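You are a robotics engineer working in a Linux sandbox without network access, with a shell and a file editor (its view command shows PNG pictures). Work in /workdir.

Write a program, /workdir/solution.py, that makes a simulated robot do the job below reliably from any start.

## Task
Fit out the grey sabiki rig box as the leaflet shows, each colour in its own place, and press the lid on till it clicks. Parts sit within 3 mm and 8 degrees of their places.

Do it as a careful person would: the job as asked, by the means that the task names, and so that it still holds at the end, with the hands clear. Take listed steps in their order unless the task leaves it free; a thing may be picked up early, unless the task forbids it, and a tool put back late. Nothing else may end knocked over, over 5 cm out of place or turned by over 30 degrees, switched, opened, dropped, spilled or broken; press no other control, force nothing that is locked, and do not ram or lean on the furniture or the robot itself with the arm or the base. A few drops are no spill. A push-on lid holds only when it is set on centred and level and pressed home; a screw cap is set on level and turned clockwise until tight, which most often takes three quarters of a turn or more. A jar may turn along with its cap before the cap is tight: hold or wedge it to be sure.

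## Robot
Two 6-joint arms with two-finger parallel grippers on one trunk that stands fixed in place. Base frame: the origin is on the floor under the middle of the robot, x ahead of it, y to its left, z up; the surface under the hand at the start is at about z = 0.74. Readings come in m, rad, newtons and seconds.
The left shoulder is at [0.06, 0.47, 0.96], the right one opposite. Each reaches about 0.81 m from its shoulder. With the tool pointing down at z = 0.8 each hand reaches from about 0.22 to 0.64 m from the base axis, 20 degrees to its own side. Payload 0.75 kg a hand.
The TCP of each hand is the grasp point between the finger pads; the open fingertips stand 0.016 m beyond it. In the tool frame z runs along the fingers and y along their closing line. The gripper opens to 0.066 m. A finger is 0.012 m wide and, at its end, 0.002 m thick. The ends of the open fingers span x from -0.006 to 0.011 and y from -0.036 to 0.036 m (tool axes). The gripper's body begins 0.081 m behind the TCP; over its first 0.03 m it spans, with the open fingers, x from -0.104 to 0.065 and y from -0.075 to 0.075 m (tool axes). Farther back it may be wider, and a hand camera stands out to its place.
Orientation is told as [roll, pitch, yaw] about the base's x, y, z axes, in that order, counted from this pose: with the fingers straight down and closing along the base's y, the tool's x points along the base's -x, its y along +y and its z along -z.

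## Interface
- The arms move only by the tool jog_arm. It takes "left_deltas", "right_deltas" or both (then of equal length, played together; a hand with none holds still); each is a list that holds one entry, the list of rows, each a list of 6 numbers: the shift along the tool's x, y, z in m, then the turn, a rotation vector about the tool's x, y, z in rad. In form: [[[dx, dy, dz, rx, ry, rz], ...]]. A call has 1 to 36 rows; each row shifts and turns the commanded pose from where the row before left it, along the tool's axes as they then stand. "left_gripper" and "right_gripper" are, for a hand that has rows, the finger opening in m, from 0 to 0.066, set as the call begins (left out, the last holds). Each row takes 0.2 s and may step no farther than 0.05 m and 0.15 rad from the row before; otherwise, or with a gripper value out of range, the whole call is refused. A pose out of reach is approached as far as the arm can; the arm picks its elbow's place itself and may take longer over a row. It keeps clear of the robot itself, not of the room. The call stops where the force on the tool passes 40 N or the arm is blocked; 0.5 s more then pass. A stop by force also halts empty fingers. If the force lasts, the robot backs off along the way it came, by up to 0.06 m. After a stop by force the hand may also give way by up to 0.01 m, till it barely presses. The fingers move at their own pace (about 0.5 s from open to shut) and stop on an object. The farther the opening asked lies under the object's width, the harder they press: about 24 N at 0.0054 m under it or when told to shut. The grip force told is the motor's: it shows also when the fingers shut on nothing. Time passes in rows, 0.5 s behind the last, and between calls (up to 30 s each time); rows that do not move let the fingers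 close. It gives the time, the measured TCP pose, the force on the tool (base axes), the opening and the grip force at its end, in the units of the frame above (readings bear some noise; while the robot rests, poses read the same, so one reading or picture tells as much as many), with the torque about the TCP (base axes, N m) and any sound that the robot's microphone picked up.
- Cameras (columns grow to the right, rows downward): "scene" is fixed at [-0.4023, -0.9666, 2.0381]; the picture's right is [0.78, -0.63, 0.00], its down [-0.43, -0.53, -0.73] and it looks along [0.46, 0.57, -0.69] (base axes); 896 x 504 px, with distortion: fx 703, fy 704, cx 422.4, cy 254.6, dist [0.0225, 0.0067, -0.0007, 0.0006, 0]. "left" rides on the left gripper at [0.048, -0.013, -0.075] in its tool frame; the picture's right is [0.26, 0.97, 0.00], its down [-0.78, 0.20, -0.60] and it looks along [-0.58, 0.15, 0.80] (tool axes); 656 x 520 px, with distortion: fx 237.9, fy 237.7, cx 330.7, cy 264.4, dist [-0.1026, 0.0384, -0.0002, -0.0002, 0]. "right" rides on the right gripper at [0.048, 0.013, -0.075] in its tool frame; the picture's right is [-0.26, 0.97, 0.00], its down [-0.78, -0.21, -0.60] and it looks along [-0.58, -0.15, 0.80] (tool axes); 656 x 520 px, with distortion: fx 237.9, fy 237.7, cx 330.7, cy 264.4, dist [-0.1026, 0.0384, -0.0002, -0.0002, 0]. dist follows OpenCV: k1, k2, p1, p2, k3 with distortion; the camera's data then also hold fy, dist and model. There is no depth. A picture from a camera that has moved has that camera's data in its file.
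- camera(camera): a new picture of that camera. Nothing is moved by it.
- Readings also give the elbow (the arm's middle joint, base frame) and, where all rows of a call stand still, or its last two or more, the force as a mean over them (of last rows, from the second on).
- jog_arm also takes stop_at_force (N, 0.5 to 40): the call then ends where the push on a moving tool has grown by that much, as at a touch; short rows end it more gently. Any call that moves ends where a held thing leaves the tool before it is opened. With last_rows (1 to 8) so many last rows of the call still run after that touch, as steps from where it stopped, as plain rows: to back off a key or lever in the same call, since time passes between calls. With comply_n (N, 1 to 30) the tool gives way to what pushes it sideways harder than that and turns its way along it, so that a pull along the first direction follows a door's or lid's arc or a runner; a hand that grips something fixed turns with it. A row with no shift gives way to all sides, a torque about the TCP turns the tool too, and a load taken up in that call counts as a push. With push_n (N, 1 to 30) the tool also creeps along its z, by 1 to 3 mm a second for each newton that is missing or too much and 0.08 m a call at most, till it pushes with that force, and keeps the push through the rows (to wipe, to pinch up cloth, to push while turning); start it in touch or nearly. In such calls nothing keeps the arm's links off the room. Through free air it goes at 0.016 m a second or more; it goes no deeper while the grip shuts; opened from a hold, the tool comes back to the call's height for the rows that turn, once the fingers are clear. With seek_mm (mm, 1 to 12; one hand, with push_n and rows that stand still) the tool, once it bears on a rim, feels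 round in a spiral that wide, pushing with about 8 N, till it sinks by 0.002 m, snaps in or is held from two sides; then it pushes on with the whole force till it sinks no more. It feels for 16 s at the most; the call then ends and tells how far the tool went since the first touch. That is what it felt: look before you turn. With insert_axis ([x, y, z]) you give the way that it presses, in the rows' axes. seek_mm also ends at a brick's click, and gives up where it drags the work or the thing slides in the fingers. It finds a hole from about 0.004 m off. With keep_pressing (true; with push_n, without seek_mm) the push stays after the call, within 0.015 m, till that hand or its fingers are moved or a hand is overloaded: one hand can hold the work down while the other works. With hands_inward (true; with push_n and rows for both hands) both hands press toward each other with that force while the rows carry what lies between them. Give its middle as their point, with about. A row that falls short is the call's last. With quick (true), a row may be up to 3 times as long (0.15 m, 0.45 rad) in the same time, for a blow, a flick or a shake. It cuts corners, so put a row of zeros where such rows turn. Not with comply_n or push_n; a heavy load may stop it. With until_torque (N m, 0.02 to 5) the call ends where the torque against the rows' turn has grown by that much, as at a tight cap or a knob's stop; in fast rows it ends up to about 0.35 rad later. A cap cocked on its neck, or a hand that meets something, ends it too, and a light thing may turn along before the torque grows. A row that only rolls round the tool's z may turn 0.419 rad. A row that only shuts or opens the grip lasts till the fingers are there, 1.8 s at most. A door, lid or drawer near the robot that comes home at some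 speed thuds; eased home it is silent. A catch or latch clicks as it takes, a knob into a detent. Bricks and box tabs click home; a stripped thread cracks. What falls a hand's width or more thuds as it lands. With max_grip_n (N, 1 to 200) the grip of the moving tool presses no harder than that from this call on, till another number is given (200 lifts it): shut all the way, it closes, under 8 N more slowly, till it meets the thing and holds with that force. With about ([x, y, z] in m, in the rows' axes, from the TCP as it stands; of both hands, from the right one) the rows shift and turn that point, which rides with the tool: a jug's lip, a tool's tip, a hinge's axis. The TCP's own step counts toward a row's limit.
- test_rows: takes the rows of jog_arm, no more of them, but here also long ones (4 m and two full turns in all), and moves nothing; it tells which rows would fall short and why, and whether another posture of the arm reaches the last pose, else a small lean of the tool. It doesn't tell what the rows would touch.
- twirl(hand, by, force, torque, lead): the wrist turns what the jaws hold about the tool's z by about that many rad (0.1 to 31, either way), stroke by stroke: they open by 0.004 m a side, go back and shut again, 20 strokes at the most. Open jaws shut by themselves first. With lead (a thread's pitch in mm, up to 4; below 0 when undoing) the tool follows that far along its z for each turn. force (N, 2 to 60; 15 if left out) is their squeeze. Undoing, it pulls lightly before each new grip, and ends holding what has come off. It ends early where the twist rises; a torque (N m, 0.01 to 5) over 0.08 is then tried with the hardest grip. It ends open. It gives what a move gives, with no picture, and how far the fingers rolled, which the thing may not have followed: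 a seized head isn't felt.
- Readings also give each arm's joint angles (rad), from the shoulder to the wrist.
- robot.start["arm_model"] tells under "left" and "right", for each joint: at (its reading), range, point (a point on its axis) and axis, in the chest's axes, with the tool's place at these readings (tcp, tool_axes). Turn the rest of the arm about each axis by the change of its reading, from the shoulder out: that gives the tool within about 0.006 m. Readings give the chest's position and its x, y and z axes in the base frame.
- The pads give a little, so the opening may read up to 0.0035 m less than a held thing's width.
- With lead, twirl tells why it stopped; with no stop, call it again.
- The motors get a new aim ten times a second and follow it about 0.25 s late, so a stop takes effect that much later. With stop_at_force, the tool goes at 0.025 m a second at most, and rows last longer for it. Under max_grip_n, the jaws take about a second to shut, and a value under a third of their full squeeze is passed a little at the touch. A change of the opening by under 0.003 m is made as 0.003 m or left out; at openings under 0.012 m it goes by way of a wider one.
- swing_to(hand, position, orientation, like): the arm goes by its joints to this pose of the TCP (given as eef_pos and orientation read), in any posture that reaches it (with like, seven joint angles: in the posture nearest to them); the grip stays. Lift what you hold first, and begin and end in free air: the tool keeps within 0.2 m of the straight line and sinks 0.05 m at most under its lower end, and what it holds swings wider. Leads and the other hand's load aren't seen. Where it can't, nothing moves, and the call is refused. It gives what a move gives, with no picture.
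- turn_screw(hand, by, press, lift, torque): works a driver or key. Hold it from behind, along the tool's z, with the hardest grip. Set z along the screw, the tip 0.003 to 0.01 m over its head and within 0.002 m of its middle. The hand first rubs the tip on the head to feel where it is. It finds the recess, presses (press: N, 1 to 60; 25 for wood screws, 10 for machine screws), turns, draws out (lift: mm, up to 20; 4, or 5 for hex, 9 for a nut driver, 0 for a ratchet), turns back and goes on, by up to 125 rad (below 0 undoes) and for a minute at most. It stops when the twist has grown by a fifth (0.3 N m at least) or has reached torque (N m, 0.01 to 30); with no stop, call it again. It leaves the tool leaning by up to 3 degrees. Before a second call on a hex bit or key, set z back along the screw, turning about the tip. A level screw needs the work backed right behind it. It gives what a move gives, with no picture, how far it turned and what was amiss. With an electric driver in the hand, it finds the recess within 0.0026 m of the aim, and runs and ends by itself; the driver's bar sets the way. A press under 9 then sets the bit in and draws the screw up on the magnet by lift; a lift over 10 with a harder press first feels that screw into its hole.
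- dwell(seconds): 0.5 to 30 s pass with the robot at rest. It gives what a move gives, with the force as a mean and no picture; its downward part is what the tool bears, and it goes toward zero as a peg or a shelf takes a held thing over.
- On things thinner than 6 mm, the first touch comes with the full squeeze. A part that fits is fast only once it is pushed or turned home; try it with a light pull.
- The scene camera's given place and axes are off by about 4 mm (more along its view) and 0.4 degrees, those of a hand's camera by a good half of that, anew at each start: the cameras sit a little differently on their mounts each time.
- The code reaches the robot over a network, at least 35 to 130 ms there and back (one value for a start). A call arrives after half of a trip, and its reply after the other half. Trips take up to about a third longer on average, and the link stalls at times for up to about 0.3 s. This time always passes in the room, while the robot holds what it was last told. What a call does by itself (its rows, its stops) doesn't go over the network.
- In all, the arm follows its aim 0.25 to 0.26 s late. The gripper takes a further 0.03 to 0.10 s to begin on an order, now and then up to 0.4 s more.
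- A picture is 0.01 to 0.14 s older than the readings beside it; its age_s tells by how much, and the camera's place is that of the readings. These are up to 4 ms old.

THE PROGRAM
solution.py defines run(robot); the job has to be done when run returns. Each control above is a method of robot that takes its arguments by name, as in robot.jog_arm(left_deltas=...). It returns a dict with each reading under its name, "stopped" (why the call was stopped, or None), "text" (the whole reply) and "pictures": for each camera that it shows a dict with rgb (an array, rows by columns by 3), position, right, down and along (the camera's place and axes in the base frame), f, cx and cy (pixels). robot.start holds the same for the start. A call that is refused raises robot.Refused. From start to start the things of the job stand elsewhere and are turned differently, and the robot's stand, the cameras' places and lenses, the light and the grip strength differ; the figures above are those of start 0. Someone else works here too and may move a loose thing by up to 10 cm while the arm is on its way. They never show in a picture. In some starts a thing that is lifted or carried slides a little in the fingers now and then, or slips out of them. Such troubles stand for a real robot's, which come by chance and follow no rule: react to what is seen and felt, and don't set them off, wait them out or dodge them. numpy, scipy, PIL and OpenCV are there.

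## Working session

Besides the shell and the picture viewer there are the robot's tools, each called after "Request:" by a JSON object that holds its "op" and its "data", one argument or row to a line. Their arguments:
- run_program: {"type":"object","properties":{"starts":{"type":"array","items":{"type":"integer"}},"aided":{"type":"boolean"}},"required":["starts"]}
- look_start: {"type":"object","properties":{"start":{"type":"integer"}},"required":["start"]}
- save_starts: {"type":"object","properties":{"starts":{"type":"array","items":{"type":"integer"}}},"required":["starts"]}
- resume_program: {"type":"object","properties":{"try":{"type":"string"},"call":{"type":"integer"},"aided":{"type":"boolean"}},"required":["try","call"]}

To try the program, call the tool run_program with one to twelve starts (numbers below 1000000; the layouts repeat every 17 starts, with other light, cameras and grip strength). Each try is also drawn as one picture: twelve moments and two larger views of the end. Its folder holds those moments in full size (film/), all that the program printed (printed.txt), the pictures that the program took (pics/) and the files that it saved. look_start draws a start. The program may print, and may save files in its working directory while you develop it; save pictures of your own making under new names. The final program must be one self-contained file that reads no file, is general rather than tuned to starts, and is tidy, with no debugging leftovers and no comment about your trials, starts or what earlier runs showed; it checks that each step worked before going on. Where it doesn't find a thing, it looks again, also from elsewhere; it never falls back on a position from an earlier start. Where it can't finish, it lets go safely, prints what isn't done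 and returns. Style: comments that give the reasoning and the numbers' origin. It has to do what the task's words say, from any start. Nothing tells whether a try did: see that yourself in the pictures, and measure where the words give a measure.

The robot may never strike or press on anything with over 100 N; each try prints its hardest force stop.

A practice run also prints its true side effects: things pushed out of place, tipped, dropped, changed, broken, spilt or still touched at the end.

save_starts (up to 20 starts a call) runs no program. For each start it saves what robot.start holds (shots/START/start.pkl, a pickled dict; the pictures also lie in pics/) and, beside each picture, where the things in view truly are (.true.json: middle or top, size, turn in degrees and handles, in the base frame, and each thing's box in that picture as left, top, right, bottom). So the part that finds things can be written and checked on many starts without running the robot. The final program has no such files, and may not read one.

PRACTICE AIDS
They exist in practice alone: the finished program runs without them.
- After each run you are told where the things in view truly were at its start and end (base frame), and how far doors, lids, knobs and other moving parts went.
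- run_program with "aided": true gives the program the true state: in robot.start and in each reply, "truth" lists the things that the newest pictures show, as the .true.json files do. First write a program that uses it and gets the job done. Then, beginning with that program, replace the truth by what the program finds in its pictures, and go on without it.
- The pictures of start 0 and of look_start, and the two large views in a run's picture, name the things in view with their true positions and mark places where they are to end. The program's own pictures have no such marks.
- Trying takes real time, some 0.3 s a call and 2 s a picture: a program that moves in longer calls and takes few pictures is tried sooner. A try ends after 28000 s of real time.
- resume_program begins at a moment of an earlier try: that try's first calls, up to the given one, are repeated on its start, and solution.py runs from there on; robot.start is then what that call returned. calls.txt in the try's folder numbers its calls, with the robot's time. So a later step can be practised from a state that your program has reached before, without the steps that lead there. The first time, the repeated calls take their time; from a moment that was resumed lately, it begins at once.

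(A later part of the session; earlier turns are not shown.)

View /workdir/tmp/a.png

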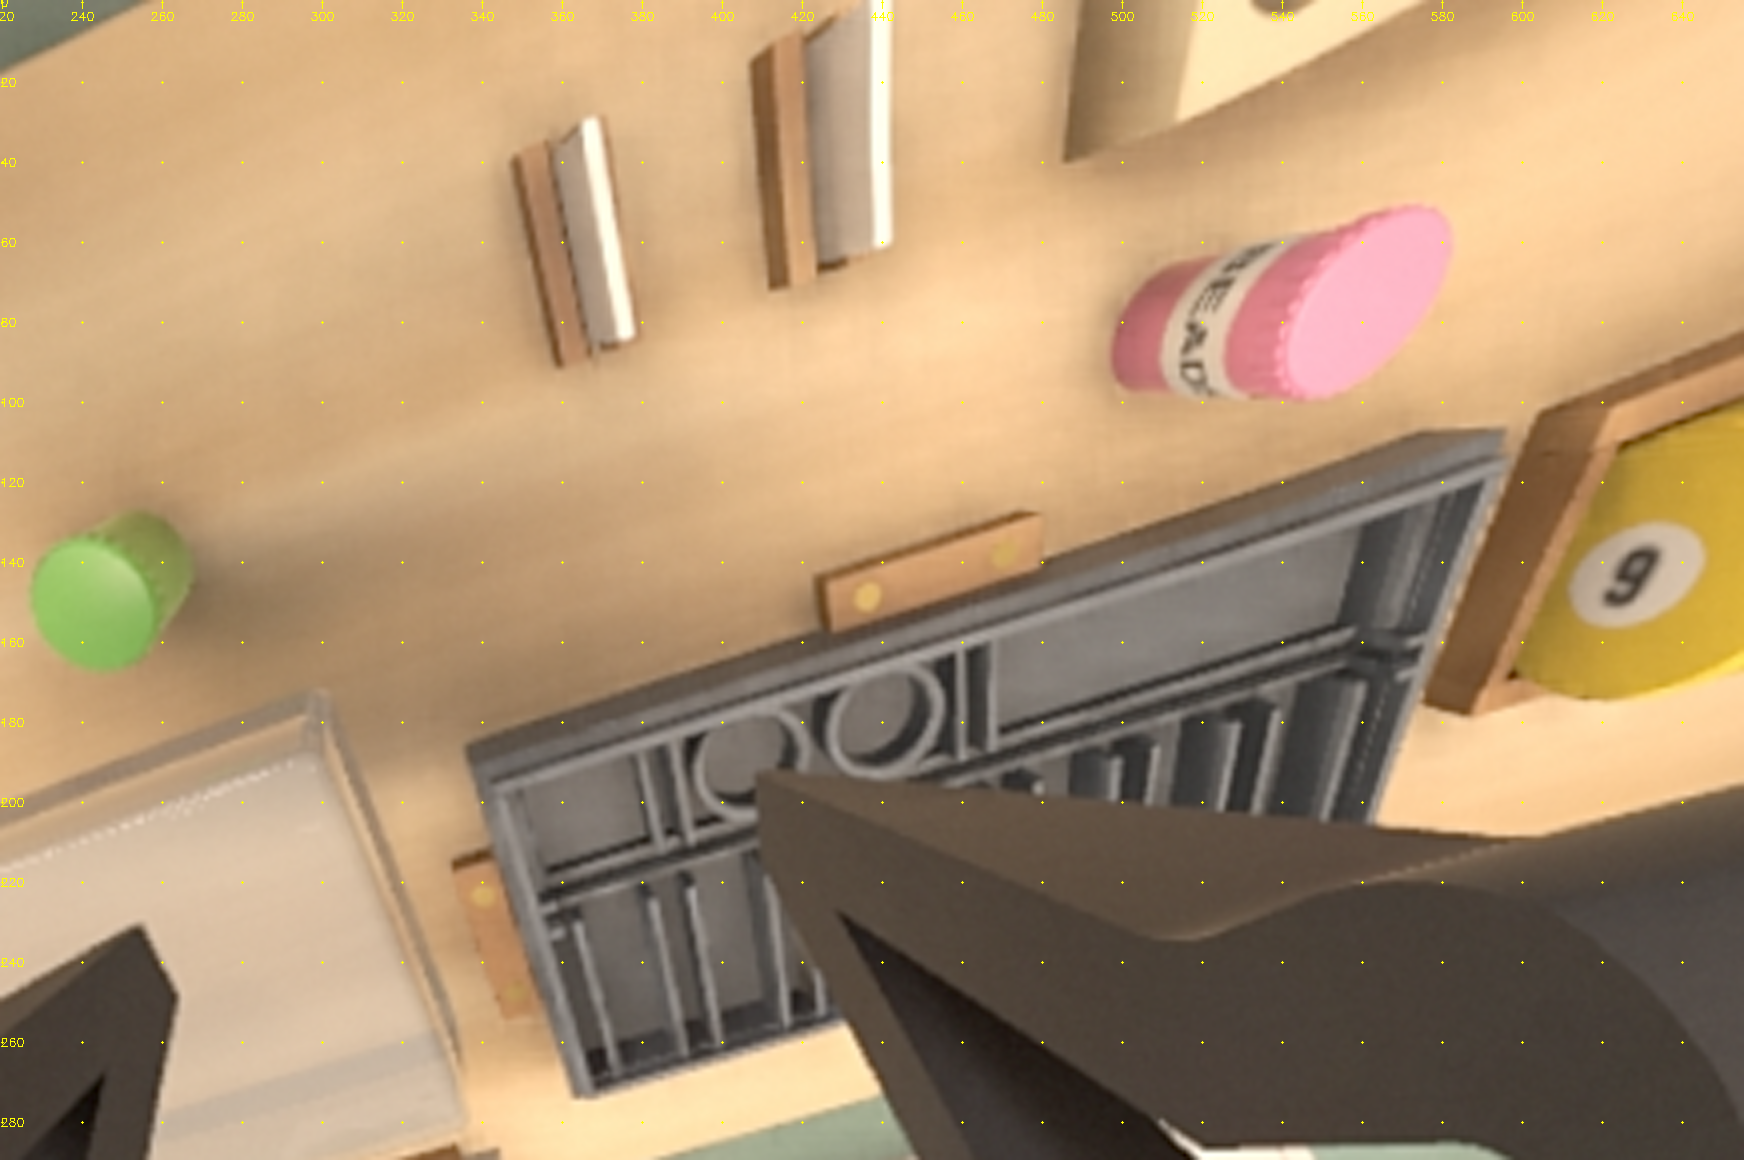

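View /workdir/tmp/b.png

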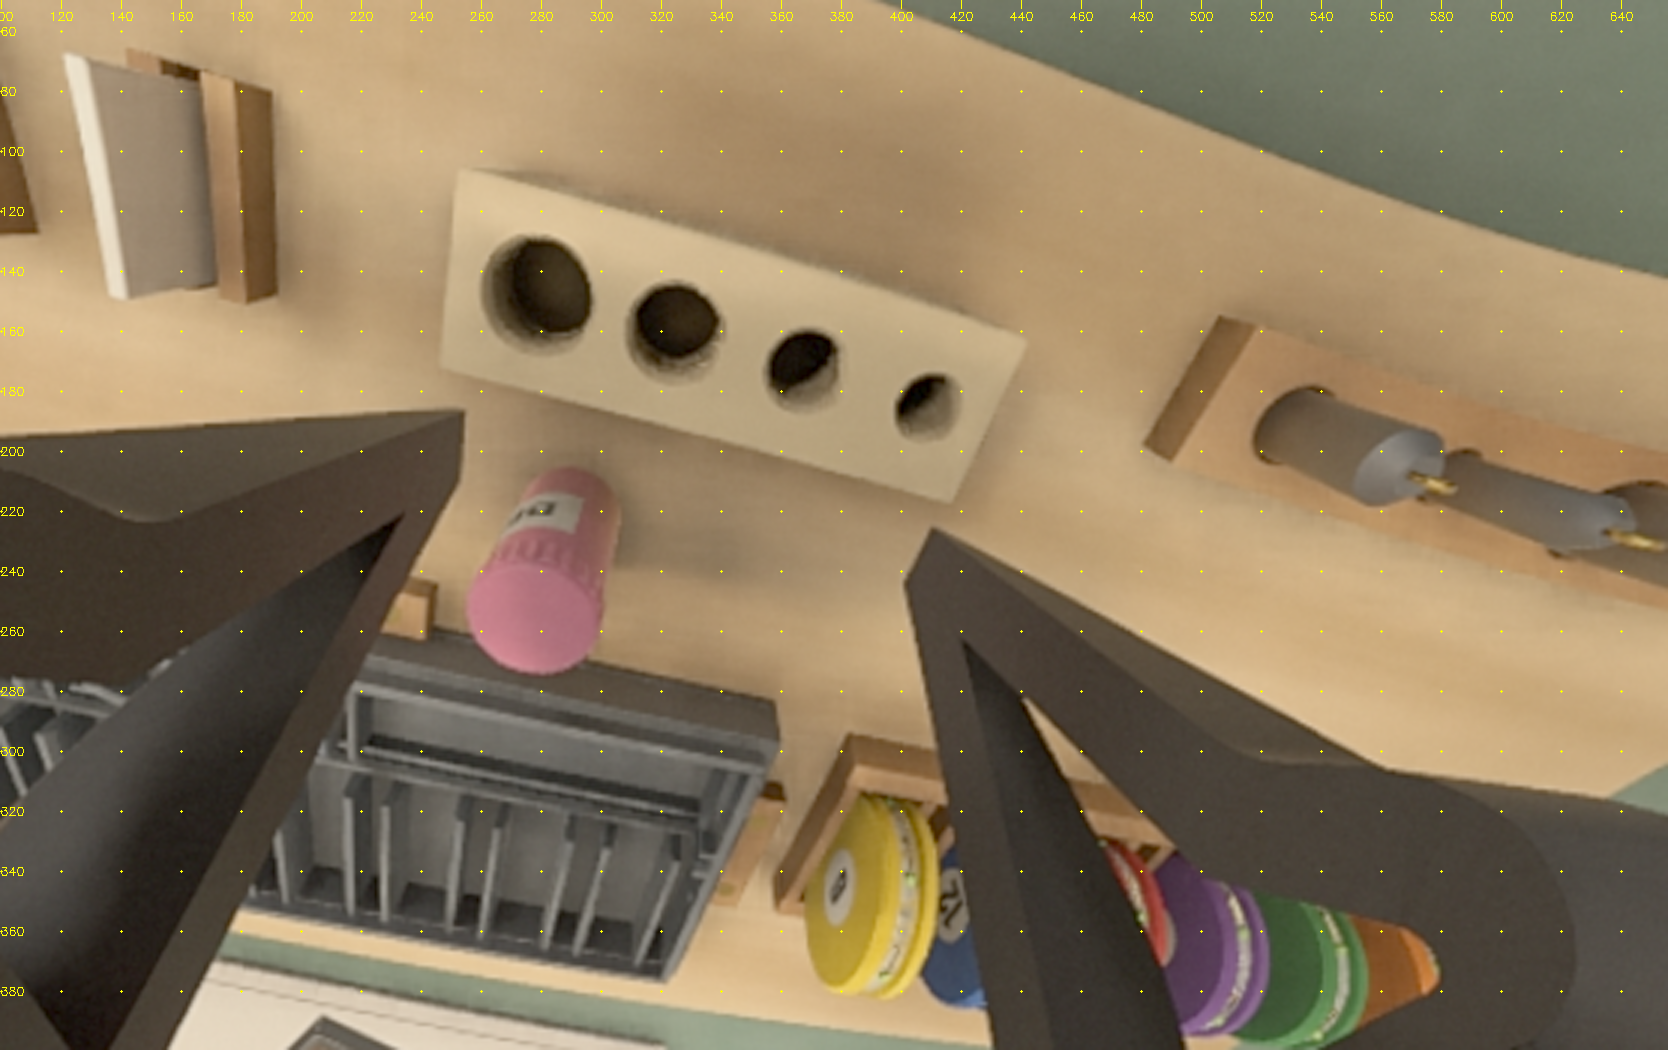

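View /workdir/tmp/c.png

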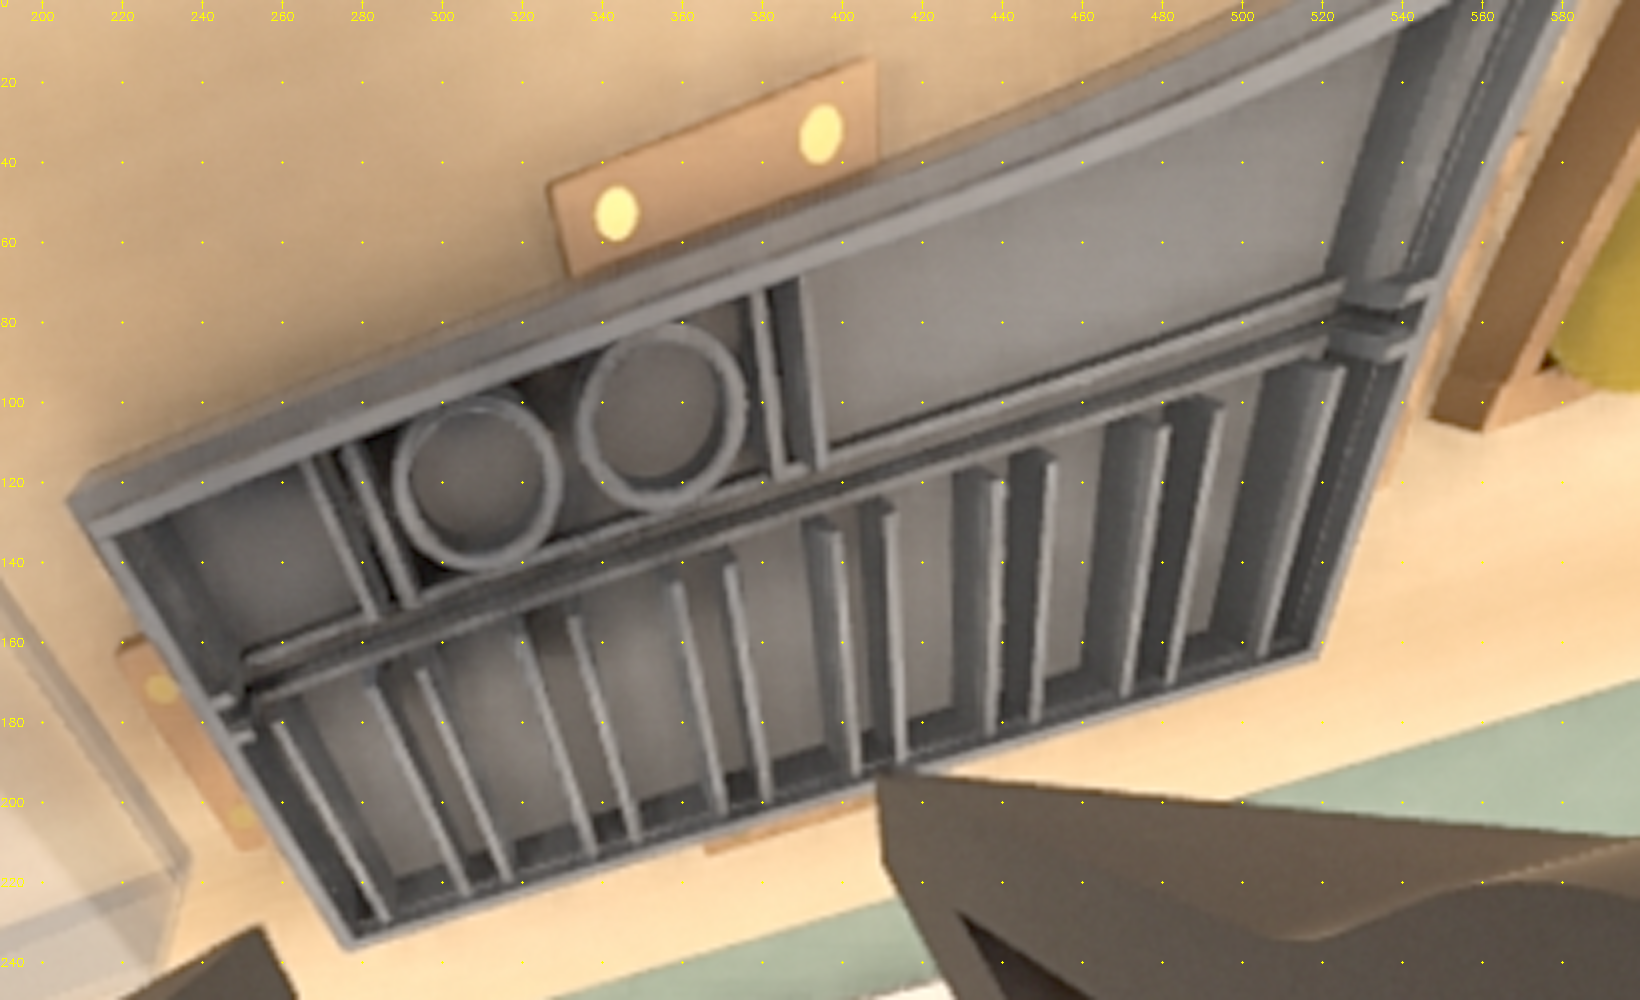

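```bash
cd /workdir; mkdir -p dev; cat > dev/cam.py <<'E'
import numpy as np, json, cv2
from scipy.spatial.transform import Rotation as Rot
class Cam:
    def __init__(s,d):
        s.p=np.array(d['position'],float)
        M=np.array([d['right'],d['down'],d['along']],float).T
        u,_,vt=np.linalg.svd(M); s.R=u@vt
        s.f=np.array([d['f'],d['fy']]);s.c=np.array([d['cx'],d['cy']]);s.k=np.array(d['dist'],float)
    def copy(s):
        import copy;return copy.deepcopy(s)
    def moved(s,x):
        c=s.copy();c.p=s.p+x[:3];c.R=Rot.from_rotvec(x[3:]).as_matrix()@s.R;return c
    def dis(s,n):
        k1,k2,p1,p2,_=s.k;x,y=n[...,0],n[...,1];r=x*x+y*y;g=1+k1*r+k2*r*r
        return np.stack([x*g+2*p1*x*y+p2*(r+2*x*x),y*g+p1*(r+2*y*y)+2*p2*x*y],-1)
    def proj(s,P):
        q=(np.asarray(P)-s.p)@s.R
        return s.dis(q[...,:2]/q[...,2:])*s.f+s.c
    def ray(s,uv):
        d=(np.asarray(uv,float)-s.c)/s.f;n=d.copy()
        for _ in range(30): n=n+0.7*(d-s.dis(n))
        return np.concatenate([n,np.ones_like(n[...,:1])],-1)@s.R.T
    def onz(s,uv,z):
        r=s.ray(uv);return s.p+r*((z-s.p[2])/r[...,2:])
def load(f): return Cam(json.load(open(f+'.json'))),cv2.imread(f+'.png')
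E
cat > tmp/ba.py <<'E'
import sys;sys.path.insert(0,'dev')
from cam import *
from scipy.optimize import least_squares
P='runs/004_start13/pics/'
obs={'010_right':dict(shNR=(91,211),shNL=(469.5,48.5),lipNR=(105,222.5),lipNL=(473.5,57.5),s1=(263,115),s2=(316,93),r1=(233,190.5),r2=(285.5,165.5),sR1=(141.5,263.5)),
'040_left':dict(shNL=(435.5,113.5),FL=(369.5,273),s1=(186.5,21),s2=(253,42.5),sL1=(415,182),sL2=(395,227),r1=(115.5,68),r2=(186.5,89.5)),
'003_right':dict(shNR=(336,186),shNL=(595.5,106.5),botNL=(576,107),FR=(364.5,274.5),s1=(436.5,148.5),s2=(470.5,137.5),r2=(440.5,179.5),sR1=(340,223),sR2=(347.5,247.5),d2=(376,84.5),d2n=(367,28.5),d1=(440,61),rackFR=(485.5,40),pink=(561,74),green=(242.5,150.5)),
'044_left':dict(botNL=(357.5,283),FL=(321.5,377.5),shNL=(359.5,296),sL2=(342.5,346),d1=(139.5,149),d1n=(124.5,68),k1=(252.5,106),k2=(442,163.5),k3=(417,217),k4=(246,171.5),pink=(277.5,254.5)),
'012_right':dict(shNR=(206,124.5),botNR=(212,117),FR=(277,237.5),FL=(519,164),s1=(343.5,53),s2=(394.5,33),r1=(308.5,120.5),r2=(354.5,103.5),sR1=(230,171.5),sR2=(249.5,203.5)),
}
known=dict(d2=(.355,-.055,.792),d2n=(.325,-.055,.792),d1=(.355,-.01,.792),d1n=(.325,-.01,.792),k1=(.325,.039,.788),k2=(.325,.131,.788),k3=(.355,.131,.788),k4=(.355,.039,.788),rackFR=(.355,.039,.758),pink=(.388,.063,.805),green=(.364,-.159,.805))
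cams={k:load(P+k)[0] for k in obs}
names=sorted({n for o in obs.values() for n in o if n not in known})
X0=[next(cams[k].onz(o[n],0.77) for k,o in obs.items() if n in o) for n in names]
def res(x):
    r=[];X=dict(zip(names,x[6*len(obs):].reshape(-1,3)));X.update(known)
    for i,(k,o) in enumerate(obs.items()):
        c=cams[k].moved(x[6*i:6*i+6])
        for n,uv in o.items(): r+=list(c.proj(X[n])-uv)
        r+=list(x[6*i:6*i+3]/0.01)+list(x[6*i+3:6*i+6]/0.08)
    for n in ('botNL','botNR'): r.append((X[n][2]-0.758)/0.0003)
    for a,b,ax in [('shNL','shNR',0),('shNL','shNR',2),('FL','FR',0),('FL','FR',2),('shNL','botNL',0),('shNL','botNL',1),('shNR','botNR',0),('shNR','botNR',1),('s1','sR1',2),('s2','sL1',2),('s1','s2',2),('sR1','sR2',2),('sL1','sL2',2),('r1','r2',2)]: r.append((X[a][ax]-X[b][ax])/0.0003)
    return np.array(r)
s=least_squares(res,np.r_[np.zeros(6*len(obs)),np.ravel(X0)],loss='soft_l1',x_scale=0.01)
print(np.std(s.fun))
for i,k in enumerate(obs): print(k,np.round(s.x[6*i:6*i+3]*1000,1),np.round(np.degrees(s.x[6*i+3:6*i+6]),2))
for n,x in zip(names,s.x[6*len(obs):].reshape(-1,3)): print(n,np.round(x*1000,1))
import pickle;pickle.dump({k:s.x[6*i:6*i+6] for i,k in enumerate(obs)},open('tmp/ba.pkl','wb'))
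E
python3 tmp/ba.py
```

```text
0.595205634098012
010_right [-8.4  4.6  2.3] [ 3.62 -2.9  -3.82]
040_left [6.5 2.7 4.1] [-1.64  2.49 -0.93]
003_right [-7.6  8.2  2.2] [ 3.5  -2.26 -2.89]
044_left [5.6 4.6 4.3] [-1.99  2.81  0.27]
012_right [-10.3   6.4   1.6] [ 4.42 -2.46 -2.09]
FL [531.1 121.5 780.9]
FR [ 531.2 -102.3  780.9]
botNL [427.4 124.4 758. ]
botNR [ 427.2 -104.9  758. ]
lipNL [444.2 222.3 685.6]
lipNR [428.9 -82.6 812.4]
r1 [448.1 -39.6 772.5]
r2 [448.2  -6.2 772.5]
s1 [420.7  -6.1 766.4]
s2 [420.5  25.7 766.4]
sL1 [465.2 131.9 766.4]
sL2 [497.9 131.8 766.4]
sR1 [ 464.7 -111.8  766.4]
sR2 [ 497.  -112.8  766.4]
shNL [427.3 124.4 774.2]
shNR [ 427.2 -105.   774.1]
```

```bash
cd /workdir; cat > dev/kin.py <<'E'
import numpy as np
from scipy.spatial.transform import Rotation as Rot
R0=np.diag([-1.,1,-1])
def rpy(o): return Rot.from_euler('xyz',o).as_matrix()@R0
def rot(v):
    v=np.asarray(v,float);a=np.linalg.norm(v)
    if a<1e-12: return np.eye(3)
    x,y,z=v/a;K=np.array([[0,-z,y],[z,0,-x],[-y,x,0]])
    return np.eye(3)+np.sin(a)*K+(1-np.cos(a))*K@K
def logr(R): return Rot.from_matrix(R).as_rotvec()
IDX=[0,1,3,4,5,6]
class Kin:
    def __init__(s,start,h):
        m=start['arm_model'][h];C=np.array(start['chest axes']).T;c=np.array(start['chest position'])
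        s.q0=np.array(m['at'])[IDX];s.pt=np.array(m['point'])[IDX]@C.T+c;ax=np.array(m['axis'])[IDX]@C.T;s.ax=ax/np.linalg.norm(ax,axis=1)[:,None]
        s.tcp=C@m['tcp']+c;u,_,vt=np.linalg.svd(C@np.array(m['tool_axes']).T);s.R=u@vt;s.rng=np.array(m['range'])[IDX]
    def fk(s,q,jac=False):
        R=np.eye(3);t=np.zeros(3);A=[];P=[]
        for i in range(6):
            A.append(R@s.ax[i]);P.append(R@s.pt[i]+t)
            Q=rot(s.ax[i]*(q[i]-s.q0[i]));t=t+R@(s.pt[i]-Q@s.pt[i]);R=R@Q
        p=R@s.tcp+t
        if not jac: return p,R@s.R
        A=np.array(A);P=np.array(P)
        return p,R@s.R,np.vstack([np.cross(A,p-P).T,A.T]),A,P
    def ik(s,p,R,q):
        q=np.array(q,float)
        for _ in range(100):
            a,B,J,_,_=s.fk(q,True);e=np.r_[p-a,logr(R@B.T)]
            if np.abs(e).max()<1e-6: break
            d=np.linalg.solve(J.T@J+1e-6*np.eye(6),J.T@e);q+=d*min(1,0.2/np.abs(d).max());q[2]=max(q[2],0.2)
        return q
E
cat > tmp/a.py <<'E'
import sys;sys.path.insert(0,'dev')
from kin import *
import pickle
np.set_printoptions(suppress=True,linewidth=200,precision=1)
for st in (13,16):
  S=pickle.load(open(f'shots/{st}/start.pkl','rb'));L=pickle.load(open(f'runs/004_start{st}/log.pkl','rb'))
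  K={h:Kin(S,h) for h in('left','right')};last={h:K[h].q0 for h in K}
  for r in L:
    h,p,R=r['cmd'];k=K[h];q=np.array(r[h+'_joint angles'])[IDX];a,B=k.fk(q)
    qr=k.ik(np.array(r[h+'_eef_pos']),rpy(r[h+'_orientation']),q);qc=k.ik(p,R,q)
    print(h[0],(a-r[h+'_eef_pos'])*1000,'mv',(q-last[h]).round(2)*100,'lag',(q-qc)*1000,'q3',q[2].round(2));last[h]=q
  print(r[h+'_joint angles'])
E
python3 tmp/a.py
```

```text
r [-0.2  0.3 -0.3] mv [-19. -16.  56.   0. -41. -18.] lag [-1.9 17.3 -8.1  4.4  5.8  0. ] q3 1.31
r [-0.1 -0.  -0. ] mv [  2.  40. -53.   0.  11.   2.] lag [-3.4 -4.8 -3.8  4.4  6.6 -4.5] q3 0.78
r [-0.4  0.1 -0.4] mv [  1.  -1.   7. -23. -26.   9.] lag [ -3.    2.9 -21.1  11.4  15.4  -4.3] q3 0.85
r [ 0.2 -0.   0.3] mv [ -7.   0.   2.  47.  -2. -22.] lag [  2.4   7.5 -11.3   2.    5.5   2.4] q3 0.87
r [-0.1  0.2 -0.6] mv [  8.  -8.  -4. -38.  20.  18.] lag [-0.1 19.4  6.5  7.3 -1.  -2.4] q3 0.83
r [-0.2  0.2  0. ] mv [  0.   0.   9. -37. -35.  19.] lag [ -0.3  -6.9 -15.8  14.5  14.   -8.7] q3 0.92
r [0.2 0.  0.1] mv [-18. -50.  67.  52.  21. -39.] lag [ 0.9 15.8 -7.9  6.4  1.   1.8] q3 1.59
r [ 0.  -0.3 -0.1] mv [-19.  20. -29.   0.   7. -19.] lag [-3.6 -5.8  5.4  9.6  2.3  1.2] q3 1.31
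r [-0.1  0.4 -0.1] mv [ -2.  33. -51.   0.  17.  -2.] lag [ 0.3 -7.  -0.6 11.6 -0.6  2.1] q3 0.8
r [ 0.2 -0.4 -0.5] mv [ 49. -15.  35.  -1. -20.  48.] lag [ 2.9  0.2 -0.1  2.3  2.1 -3.2] q3 1.15
r [-0.4 -0.2 -0.4] mv [  5.  -1.   7.  -0.  -6. -93.] lag [-2.2 13.6 -1.8 -0.1 -3.   5.6] q3 1.22
r [0.5 0.1 0.4] mv [-54. -95.  97.   1.  -3.  45.] lag [ 0.4  0.6 -1.   6.6 -5.8 -3.7] q3 2.19
l [ 0.2 -0.4  0.1] mv [  9.   3.  49.  -0. -54.  10.] lag [ -2.5  -7.  -12.4  -0.5   8.3  -1.5] q3 2.02
l [ 0.1  0.3 -0.2] mv [ 10.   0.   7.  -0.  -6. -90.] lag [-3.1  6.1 -4.8 -4.6 -0.5  6.3] q3 2.09
l [-0. -0. -0.] mv [-19.  32. -57.   0.  24.  79.] lag [  2.4 -10.6  11.9  -5.4  -7.4  -1.7] q3 1.52
l [-0.2 -0.3 -0.3] mv [  14.   15.  -23.    0.    8. -105.] lag [-0.4 -9.1 10.5 -2.5 -3.5  4.1] q3 1.3
l [ 0.2 -0.  -0.4] mv [ 14.  29. -50.   0.  22. 134.] lag [-3.3  0.2 -1.1 -2.5  1.9 -0.5] q3 0.8
l [0.2 0.2 0.2] mv [ 10.   3.  -1. -24. -22.  16.] lag [ -2.8   2.8 -16.9   2.4  12.8  -8.8] q3 0.79
l [ 0.  -0.4  0.4] mv [  7. -32.  60.  23.  -6.   1.] lag [ -0.1  28.  -14.1 -12.7   6.1   5.9] q3 1.39
l [-0.1 -0.4 -0.5] mv [-15.   6. -35. -47. -13.   2.] lag [-1.7 -3.7  0.9  3.3  9.3 -5.5] q3 1.04
[0.761, 0.705, 0.0, 1.044, -0.482, 0.998, 0.944]
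r [ 0.2 -0.1 -0.3] mv [-16.  -4.  42.  -0. -39. -16.] lag [-2.1 15.4 -8.4  2.4  5.6 -1.2] q3 1.31
r [0.4 0.2 0.2] mv [  2.  41. -54.   0.  11.   2.] lag [ -3.6  -0.4 -10.4   2.4   8.6  -6.7] q3 0.77
r [ 0.4  0.1 -0. ] mv [  1.   1.   9. -24. -28.   9.] lag [ -3.3  20.3 -11.9   6.6   4.3  -2.6] q3 0.86
r [ 0.  -0.  -0.3] mv [ -7.  -0.   1.  47.  -1. -22.] lag [ 1.2 21.9 -5.  -0.9  2.5  5.3] q3 0.87
r [ 0.2  0.1 -0.3] mv [  8.  -8.  -4. -38.  20.  18.] lag [-0.3 24.8  7.9  4.4 -3.1  1.4] q3 0.83
r [ 0.1 -0.1 -0.2] mv [  0.   0.   9. -38. -35.  20.] lag [ -2.6  -4.4 -14.7   6.7  10.9  -1.2] q3 0.93
r [ 0.3  0.2 -0. ] mv [-18. -50.  67.  53.  20. -39.] lag [ 0.7 17.8 -7.   2.5 -6.2  3.6] q3 1.59
r [-0.2 -0.2 -0.7] mv [-19.  20. -28.   0.   7. -19.] lag [ -3.8 -10.7  15.2   6.7  -4.9   1.1] q3 1.32
r [ 0.1 -0.3 -0.3] mv [ -2.  33. -50.   0.  17.  -2.] lag [  1.1 -11.7  16.9   6.7  -5.8   3.9] q3 0.82
r [ 0.5 -0.2  0.3] mv [ 49. -14.  34.  -0. -20.  49.] lag [ 4.7  5.4  7.5  1.4 -0.1  0.6] q3 1.16
r [-0.5  0.4 -0.1] mv [  5.  -0.   6.  -0.  -5. -94.] lag [-0.4 22.5 -3.6 -3.  -3.4  6.3] q3 1.22
r [ 0.2  0.2 -0.3] mv [-54. -95.  97.   1.  -3.  44.] lag [-0.9  7.5 -1.9  8.7 -6.1 -9. ] q3 2.19
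l [ 0.4 -0.1 -0.1] mv [ -9.  31.  34.   0. -67.  -9.] lag [  4.2  -2.9 -13.   -0.6  10.5   0.4] q3 2.02
l [ 0.1 -0.  -0.2] mv [  9.   0.   7.  -0.  -6. -90.] lag [-0.4 10.2 -9.5 -1.8  3.8  7.3] q3 2.08
l [-0.1  0.2 -0.2] mv [-20.  32. -57.   0.  25.  79.] lag [ 0.2 -1.4  1.   1.5  1.9 -8.8] q3 1.51
l [ 0.3 -0.7  0.4] mv [  14.   14.  -22.    0.    8. -105.] lag [ 1.4 -3.6  0.2  2.3  2.   4.1] q3 1.29
l [-0.3  0.1 -0.5] mv [ 14.  29. -51.  -0.  23. 133.] lag [ -1.6   9.7 -21.5  -0.6  18.5  -5.6] q3 0.78
l [-0.2 -0.6 -0.3] mv [ 10.   2.   2. -23. -23.  16.] lag [ -1.    3.2 -11.    9.4  14.2 -15. ] q3 0.8
l [ 0.1 -0.1 -0.6] mv [  7. -33.  60.  23.  -7.   1.] lag [-2.3 25.1 -4.7 -5.7  0.4  0.8] q3 1.4
l [-0.  -0.6 -0.4] mv [-15.   7. -36. -47. -12.   2.] lag [ -1.9   0.6  -3.9  12.4  11.5 -10.8] q3 1.04
[0.761, 0.709, 0.0, 1.04, -0.473, 1.0, 0.939]
```

```bash
cd /workdir; cat dev/kin.py > tmp/explib.py; cat >> tmp/explib.py <<'E'
import pickle,time
LOG=[]
class Arm:
    def __init__(s,robot,h):
        s.r=robot;s.h=h;s.p=np.array(robot.start[h+'_eef_pos']);s.R=rpy(robot.start[h+'_orientation'])
        s.sh=np.array([0.06,0.47 if h=='left' else -0.47,0.96]);s.k=Kin(robot.start,h);s.yaw=0
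    def pose(s,p,yaw,tilt=0):
        p=np.array(p,float);u=p-s.sh;u[2]=0;u/=np.linalg.norm(u)
        while True:
            R=rot(np.cross(u,[0,0,1])*tilt)@rot([0,0,yaw])@R0
            if np.linalg.norm(p-0.2*R[:,2]-s.sh)<0.592: return R
            tilt+=0.02
    def at(s,p,yaw=0,tilt=0,**kw):
        if abs(yaw-s.yaw)>2.5: s.at((s.p+p)/2+[0,0,0.02],(yaw+s.yaw)/2,tilt,pic=False)
        s.yaw=yaw
        return s.go(p,s.pose(p,yaw,tilt),**kw)
    def go(s,p,R,step=0.04,pic=True,hold=0,grip=None,tag='',**kw):
        p=np.array(p,float)
        rv=logr(s.R.T@R)
        n=int(max(1,np.ceil(np.linalg.norm(p-s.p)/step),np.ceil(np.linalg.norm(rv)/0.14)))
        rows=[];Rc=s.R
        for i in range(n):
            rows.append(list(Rc.T@(p-s.p)/n)+list(rv/n));Rc=Rc@rot(rv/n)
        rows+=[[0]*6]*hold
        if grip is not None: kw[s.h+'_gripper']=grip
        r=s.r.jog_arm(**{s.h+'_deltas':[rows]},**kw)
        s.p,s.R=p,R
        if pic: r['pictures']=s.r.camera(camera=s.h)['pictures']
        r['cmd']=(s.h,p,R);r['tag']=tag
        if r['stopped']: print(p,r['stopped'])
        LOG.append(r)
        return r
E
cat tmp/explib.py > solution.py; cat >> solution.py <<'E'
def run(robot):
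    L,R=Arm(robot,'left'),Arm(robot,'right')
    A=lambda a,*x,**k: a.at(*x,hold=1,**k)
    for p,y in [((.47,-.08,.86),0),((.50,-.07,.84),0),((.53,-.06,.84),0),((.50,-.01,.84),0),((.47,-.03,.85),.8),((.46,0,.84),1.57),((.50,-.03,.84),1.57),((.48,-.09,.86),1.57),((.48,-.05,.85),-.8),((.48,-.1,.84),-1.57),((.45,-.06,.86),-1.57)]: A(R,p,y)
    for p,y in [((.46,-.05,.88),3.0),((.46,-.01,.87),3.0),((.42,-.05,.87),3.0)]: A(R,p,y,0.3)
    for p,y in [((.38,-.06,.87),1.57),((.34,-.05,.83),1.57),((.36,-.03,.83),0),((.37,-.16,.85),0),((.36,-.25,.85),0),((.48,-.24,.87),0),((.52,-.2,.88),0.8),((.5,-.27,.88),-1.2),((.56,-.2,.86),0),((.56,-.3,.86),0)]: A(R,p,y)
    A(R,(.40,-.3,.95),0,pic=False)
    for g in (.066,.05,.035,.022,.012,0.):
        R.go(R.p,R.R,grip=g,hold=3,tag='fing')
    R.go(R.p,R.R,grip=.066,hold=1,pic=False)
    for p,y in [((.36,.26,.85),0),((.39,.24,.83),0),((.39,.30,.83),0),((.33,.22,.85),-1.57),((.33,.3,.85),1.57),((.47,.3,.86),1.57),((.5,.32,.86),0),((.52,.2,.86),0),((.47,.2,.86),-1.57),((.48,.12,.86),-1.57),((.48,.03,.85),-1.57),((.47,.06,.84),-.7),((.53,.09,.84),0),((.5,.1,.84),0),((.47,.1,.85),1.2),((.37,.08,.84),0),((.36,.1,.85),1.2)]: A(L,p,y)
    for p,y in [((.46,.08,.88),-3.0),((.46,.03,.88),-3.0),((.44,.25,.88),-3.0)]: A(L,p,y,0.3)
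    A(L,(.40,.3,.95),0,pic=False)
    for g in (.066,.05,.035,.022,.012,0.):
        L.go(L.p,L.R,grip=g,hold=3,tag='fing')
    pickle.dump(LOG,open('log.pkl','wb'))
E
cp solution.py tmp/survey.py
```

```text
(no output)
```

Request:
{"op": "run_program", "data": {
  "starts": [13,16]
}}

```text
start 13: the program ran to its end; ended at 132 s after 119 calls; force stops 0; side effects: none; picture: runs/005_start13/film.png
truly, at the start (base frame, m): sinker rack middle [0.34, 0.085, 0.773], turned -90.0 degrees; thinnest pencil sinker middle [0.325, 0.24, 0.783], turned -90.0 degrees; thin pencil sinker middle [0.325, 0.32, 0.783], turned -90.0 degrees; thick pencil sinker middle [0.325, 0.2, 0.783], turned -90.0 degrees; thickest pencil sinker middle [0.325, 0.28, 0.783], turned -90.0 degrees; long divider middle [0.56, -0.24, 0.774], turned -90.0 degrees; short divider middle [0.34, -0.01, 0.775], turned -90.0 degrees; short divider middle [0.34, -0.055, 0.775], turned -90.0 degrees; green bead tube middle [0.364, -0.159, 0.781], turned 25.0 degrees; pink bead tube middle [0.388, 0.063, 0.781], turned -6.0 degrees; snap carton middle [0.365, -0.268, 0.782], turned 59.0 degrees; red rig winder middle [0.465, 0.229, 0.784], turned 0.0 degrees; orange rig winder middle [0.465, 0.331, 0.784], turned 0.0 degrees; yellow rig winder middle [0.465, 0.161, 0.784], turned 0.0 degrees; green rig winder middle [0.465, 0.297, 0.784], turned 0.0 degrees; teal rig winder middle [0.465, 0.365, 0.784], turned 0.0 degrees
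truly, at the end (base frame, m): sinker rack middle [0.34, 0.085, 0.773], turned -90.0 degrees; thinnest pencil sinker middle [0.325, 0.24, 0.783], turned -90.0 degrees; thin pencil sinker middle [0.325, 0.32, 0.783], turned -90.0 degrees; thick pencil sinker middle [0.325, 0.2, 0.783], turned -90.0 degrees; thickest pencil sinker middle [0.325, 0.28, 0.783], turned -90.0 degrees; long divider middle [0.56, -0.24, 0.774], turned -90.0 degrees; short divider middle [0.34, -0.01, 0.775], turned -90.0 degrees; short divider middle [0.34, -0.055, 0.775], turned -90.0 degrees; green bead tube middle [0.364, -0.159, 0.781], turned 25.0 degrees; pink bead tube middle [0.388, 0.063, 0.781], turned -6.0 degrees; snap carton middle [0.365, -0.268, 0.782], turned 59.0 degrees; red rig winder middle [0.465, 0.229, 0.784], turned 0.0 degrees; orange rig winder middle [0.465, 0.331, 0.784], turned 0.0 degrees; yellow rig winder middle [0.465, 0.161, 0.784], turned 0.0 degrees; green rig winder middle [0.465, 0.297, 0.784], turned 0.0 degrees; teal rig winder middle [0.465, 0.365, 0.784], turned 0.0 degrees

start 16: the program ran to its end; ended at 134 s after 119 calls; force stops 0; side effects: none; picture: runs/005_start16/film.png
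truly, at the start (base frame, m): sinker rack middle [0.34, 0.085, 0.773], turned -90.0 degrees; thinnest pencil sinker middle [0.325, 0.24, 0.783], turned -90.0 degrees; thin pencil sinker middle [0.325, 0.32, 0.783], turned -90.0 degrees; thick pencil sinker middle [0.325, 0.2, 0.783], turned -90.0 degrees; thickest pencil sinker middle [0.325, 0.28, 0.783], turned -90.0 degrees; long divider middle [0.56, -0.24, 0.774], turned -90.0 degrees; short divider middle [0.34, -0.01, 0.775], turned -90.0 degrees; short divider middle [0.34, -0.055, 0.775], turned -90.0 degrees; green bead tube middle [0.615, -0.144, 0.751], turned 100.0 degrees; pink bead tube middle [0.358, -0.108, 0.781], turned 129.0 degrees; snap carton middle [0.356, -0.222, 0.782], turned -123.0 degrees; red rig winder middle [0.465, 0.229, 0.784], turned 0.0 degrees; orange rig winder middle [0.465, 0.331, 0.784], turned 0.0 degrees; yellow rig winder middle [0.465, 0.161, 0.784], turned 0.0 degrees; green rig winder middle [0.465, 0.297, 0.784], turned 0.0 degrees; teal rig winder middle [0.465, 0.365, 0.784], turned 0.0 degrees
truly, at the end (base frame, m): sinker rack middle [0.34, 0.085, 0.773], turned -90.0 degrees; thinnest pencil sinker middle [0.325, 0.24, 0.783], turned -90.0 degrees; thin pencil sinker middle [0.325, 0.32, 0.783], turned -90.0 degrees; thick pencil sinker middle [0.325, 0.2, 0.783], turned -90.0 degrees; thickest pencil sinker middle [0.325, 0.28, 0.783], turned -90.0 degrees; long divider middle [0.56, -0.24, 0.774], turned -90.0 degrees; short divider middle [0.34, -0.01, 0.775], turned -90.0 degrees; short divider middle [0.34, -0.055, 0.775], turned -90.0 degrees; green bead tube middle [0.615, -0.144, 0.751], turned 100.0 degrees; pink bead tube middle [0.358, -0.108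, 0.781], turned 129.0 degrees; snap carton middle [0.356, -0.222, 0.782], turned -123.0 degrees; red rig winder middle [0.465, 0.229, 0.784], turned 0.0 degrees; orange rig winder middle [0.465, 0.331, 0.784], turned 0.0 degrees; yellow rig winder middle [0.465, 0.161, 0.784], turned 0.0 degrees; green rig winder middle [0.465, 0.297, 0.784], turned 0.0 degrees; teal rig winder middle [0.465, 0.365, 0.784], turned 0.0 degrees
```

```bash
cd /workdir; cat tmp/explib.py > solution.py; cat >> solution.py <<'E'
def run(robot):
    L,R=Arm(robot,'left'),Arm(robot,'right')
    R.at((.47,-.05,.87),0,0.25,pic=False,hold=2)
    p0=R.p.copy();R0_=R.R
    def st(d,**k): R.go(p0+np.array(d)/1000,R0_,**{'pic':False,'tag':'step',**k})
    for z in list(range(-3,-31,-3))+list(range(-27,10,3))+list(range(6,-16,-3)): st([0,0,z],pic=z in(-30,9,-15))
    for y in list(range(-2,-15,-2))+list(range(-12,3,2)): st([0,y,-15],pic=y in(-14,2))
    for x in list(range(-2,-15,-2))+list(range(-12,3,2)): st([x,2,-15],pic=x in(-14,2))
    for k in range(3): st([2,2,-15],hold=4)
    q=R.k.ik(R.p,R.R,R.k.q0)
    for j in range(6):
        for d in (6,12,18,24,30,24,18,12,6,0,-6):
            qq=q.copy();qq[j]+=d/1000
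            R.go(*R.k.fk(qq),pic=d in(30,-6),tag=f'j{j}')
        q[j]-=0.006
    r=R.go(R.p+[0,0,-0.002],R.R,pic=False,stop_at_force=5);print(r['text'])
    pickle.dump(LOG,open('log.pkl','wb'))
E
```

```text
(no output)
```

Request:
{"op": "run_program", "data": {
  "starts": [13,16]
}}

```text
start 13: the program ran to its end; ended at 108 s after 153 calls; force stops 0; side effects: none; picture: runs/006_start13/film.png
truly, at the start (base frame, m): sinker rack middle [0.34, 0.085, 0.773], turned -90.0 degrees; thinnest pencil sinker middle [0.325, 0.24, 0.783], turned -90.0 degrees; thin pencil sinker middle [0.325, 0.32, 0.783], turned -90.0 degrees; thick pencil sinker middle [0.325, 0.2, 0.783], turned -90.0 degrees; thickest pencil sinker middle [0.325, 0.28, 0.783], turned -90.0 degrees; long divider middle [0.56, -0.24, 0.774], turned -90.0 degrees; short divider middle [0.34, -0.01, 0.775], turned -90.0 degrees; short divider middle [0.34, -0.055, 0.775], turned -90.0 degrees; green bead tube middle [0.364, -0.159, 0.781], turned 25.0 degrees; pink bead tube middle [0.388, 0.063, 0.781], turned -6.0 degrees; snap carton middle [0.365, -0.268, 0.782], turned 59.0 degrees; red rig winder middle [0.465, 0.229, 0.784], turned 0.0 degrees; orange rig winder middle [0.465, 0.331, 0.784], turned 0.0 degrees; yellow rig winder middle [0.465, 0.161, 0.784], turned 0.0 degrees; green rig winder middle [0.465, 0.297, 0.784], turned 0.0 degrees; teal rig winder middle [0.465, 0.365, 0.784], turned 0.0 degrees
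truly, at the end (base frame, m): sinker rack middle [0.34, 0.085, 0.773], turned -90.0 degrees; thinnest pencil sinker middle [0.325, 0.24, 0.783], turned -90.0 degrees; thin pencil sinker middle [0.325, 0.32, 0.783], turned -90.0 degrees; thick pencil sinker middle [0.325, 0.2, 0.783], turned -90.0 degrees; thickest pencil sinker middle [0.325, 0.28, 0.783], turned -90.0 degrees; long divider middle [0.56, -0.24, 0.774], turned -90.0 degrees; short divider middle [0.34, -0.01, 0.775], turned -90.0 degrees; short divider middle [0.34, -0.055, 0.775], turned -90.0 degrees; green bead tube middle [0.364, -0.159, 0.781], turned 25.0 degrees; pink bead tube middle [0.388, 0.063, 0.781], turned -6.0 degrees; red rig winder middle [0.465, 0.229, 0.784], turned 0.0 degrees; orange rig winder middle [0.465, 0.331, 0.784], turned 0.0 degrees; yellow rig winder middle [0.465, 0.161, 0.784], turned 0.0 degrees; green rig winder middle [0.465, 0.297, 0.784], turned 0.0 degrees; teal rig winder middle [0.465, 0.365, 0.784], turned 0.0 degrees; blue rig winder middle [0.465, 0.195, 0.784], turned 0.0 degrees
t: 107.6
left_eef_pos: [0.4179, 0.2883, 1.0112]
left_orientation: [0.009, 0.014, -0.004]
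left_force: [-0.3, -0.9, 0.4]
left_moment: [0.0, 0.01, 0.02]
left_finger_gap: 0.066
left_finger_force: 0.0
left_joint angles: [0.471, 0.161, 0.0, 1.529, -0.002, 1.47, 0.466]
left_elbow: [0.1552, 0.4223, 1.2469]
right_eef_pos: [0.4762, -0.048, 0.8558]
right_orientation: [0.185, -0.18, -0.021]
right_force: [-1.3, -1.3, -1.1]
right_moment: [0.02, -0.06, 0.02]
right_finger_gap: 0.066
right_finger_force: 0.1
right_joint angles: [0.792, 0.78, 0.0, 1.07, 0.0, 1.033, 0.796]
right_elbow: [0.2381, -0.29, 1.132]
right joints allow a turn about the tool's z of: [2.269, -3.84]
chest position: [0.0001, -0.0, 0.9599]
chest axes: [[1.0, 0.0, 0.0], [0.0, 1.0, 0.0], [0.0, 0.0, 1.0]]

start 16: the program ran to its end; ended at 110 s after 153 calls; force stops 0; side effects: none; picture: runs/006_start16/film.png
truly, at the start (base frame, m): sinker rack middle [0.34, 0.085, 0.773], turned -90.0 degrees; thinnest pencil sinker middle [0.325, 0.24, 0.783], turned -90.0 degrees; thin pencil sinker middle [0.325, 0.32, 0.783], turned -90.0 degrees; thick pencil sinker middle [0.325, 0.2, 0.783], turned -90.0 degrees; thickest pencil sinker middle [0.325, 0.28, 0.783], turned -90.0 degrees; long divider middle [0.56, -0.24, 0.774], turned -90.0 degrees; short divider middle [0.34, -0.01, 0.775], turned -90.0 degrees; short divider middle [0.34, -0.055, 0.775], turned -90.0 degrees; green bead tube middle [0.615, -0.144, 0.751], turned 100.0 degrees; pink bead tube middle [0.358, -0.108, 0.781], turned 129.0 degrees; snap carton middle [0.356, -0.222, 0.782], turned -123.0 degrees; red rig winder middle [0.465, 0.229, 0.784], turned 0.0 degrees; orange rig winder middle [0.465, 0.331, 0.784], turned 0.0 degrees; yellow rig winder middle [0.465, 0.161, 0.784], turned 0.0 degrees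; green rig winder middle [0.465, 0.297, 0.784], turned 0.0 degrees; teal rig winder middle [0.465, 0.365, 0.784], turned 0.0 degrees
truly, at the end (base frame, m): sinker rack middle [0.34, 0.085, 0.773], turned -90.0 degrees; thinnest pencil sinker middle [0.325, 0.24, 0.783], turned -90.0 degrees; thin pencil sinker middle [0.325, 0.32, 0.783], turned -90.0 degrees; thick pencil sinker middle [0.325, 0.2, 0.783], turned -90.0 degrees; thickest pencil sinker middle [0.325, 0.28, 0.783], turned -90.0 degrees; long divider middle [0.56, -0.24, 0.774], turned -90.0 degrees; short divider middle [0.34, -0.01, 0.775], turned -90.0 degrees; short divider middle [0.34, -0.055, 0.775], turned -90.0 degrees; green bead tube middle [0.615, -0.144, 0.751], turned 100.0 degrees; pink bead tube middle [0.358, -0.108, 0.781], turned 129.0 degrees; snap carton middle [0.356, -0.222, 0.782], turned -123.0 degrees; red rig winder middle [0.465, 0.229, 0.784], turned 0.0 degrees; orange rig winder middle [0.465, 0.331, 0.784], turned 0.0 degrees; yellow rig winder middle [0.465, 0.161, 0.784], turned 0.0 degrees; green rig winder middle [0.465, 0.297, 0.784], turned 0.0 degrees; teal rig winder middle [0.465, 0.365, 0.784], turned 0.0 degrees
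t: 110.4
left_eef_pos: [0.3153, 0.2741, 1.0679]
left_orientation: [0.01, 0.012, -0.003]
left_force: [-0.3, -0.1, 0.3]
left_moment: [0.02, 0.0, 0.01]
left_finger_gap: 0.0659
left_finger_force: 0.0
left_joint angles: [0.654, -0.113, 0.0, 1.676, 0.0, 1.597, 0.649]
left_elbow: [0.0801, 0.455, 1.2649]
right_eef_pos: [0.4764, -0.0486, 0.8565]
right_orientation: [0.183, -0.178, -0.021]
right_force: [-0.2, 1.2, -0.1]
right_moment: [-0.03, 0.07, 0.0]
right_finger_gap: 0.0659
right_finger_force: 0.1
right_joint angles: [0.791, 0.78, 0.0, 1.066, 0.0, 1.04, 0.794]
right_elbow: [0.2379, -0.29, 1.1311]
right joints allow a turn about the tool's z of: [2.269, -3.84]
chest position: [0.0002, 0.0, 0.9599]
chest axes: [[1.0, 0.0, 0.0], [0.0, 1.0, 0.0], [0.0, 0.0, 1.0]]
```

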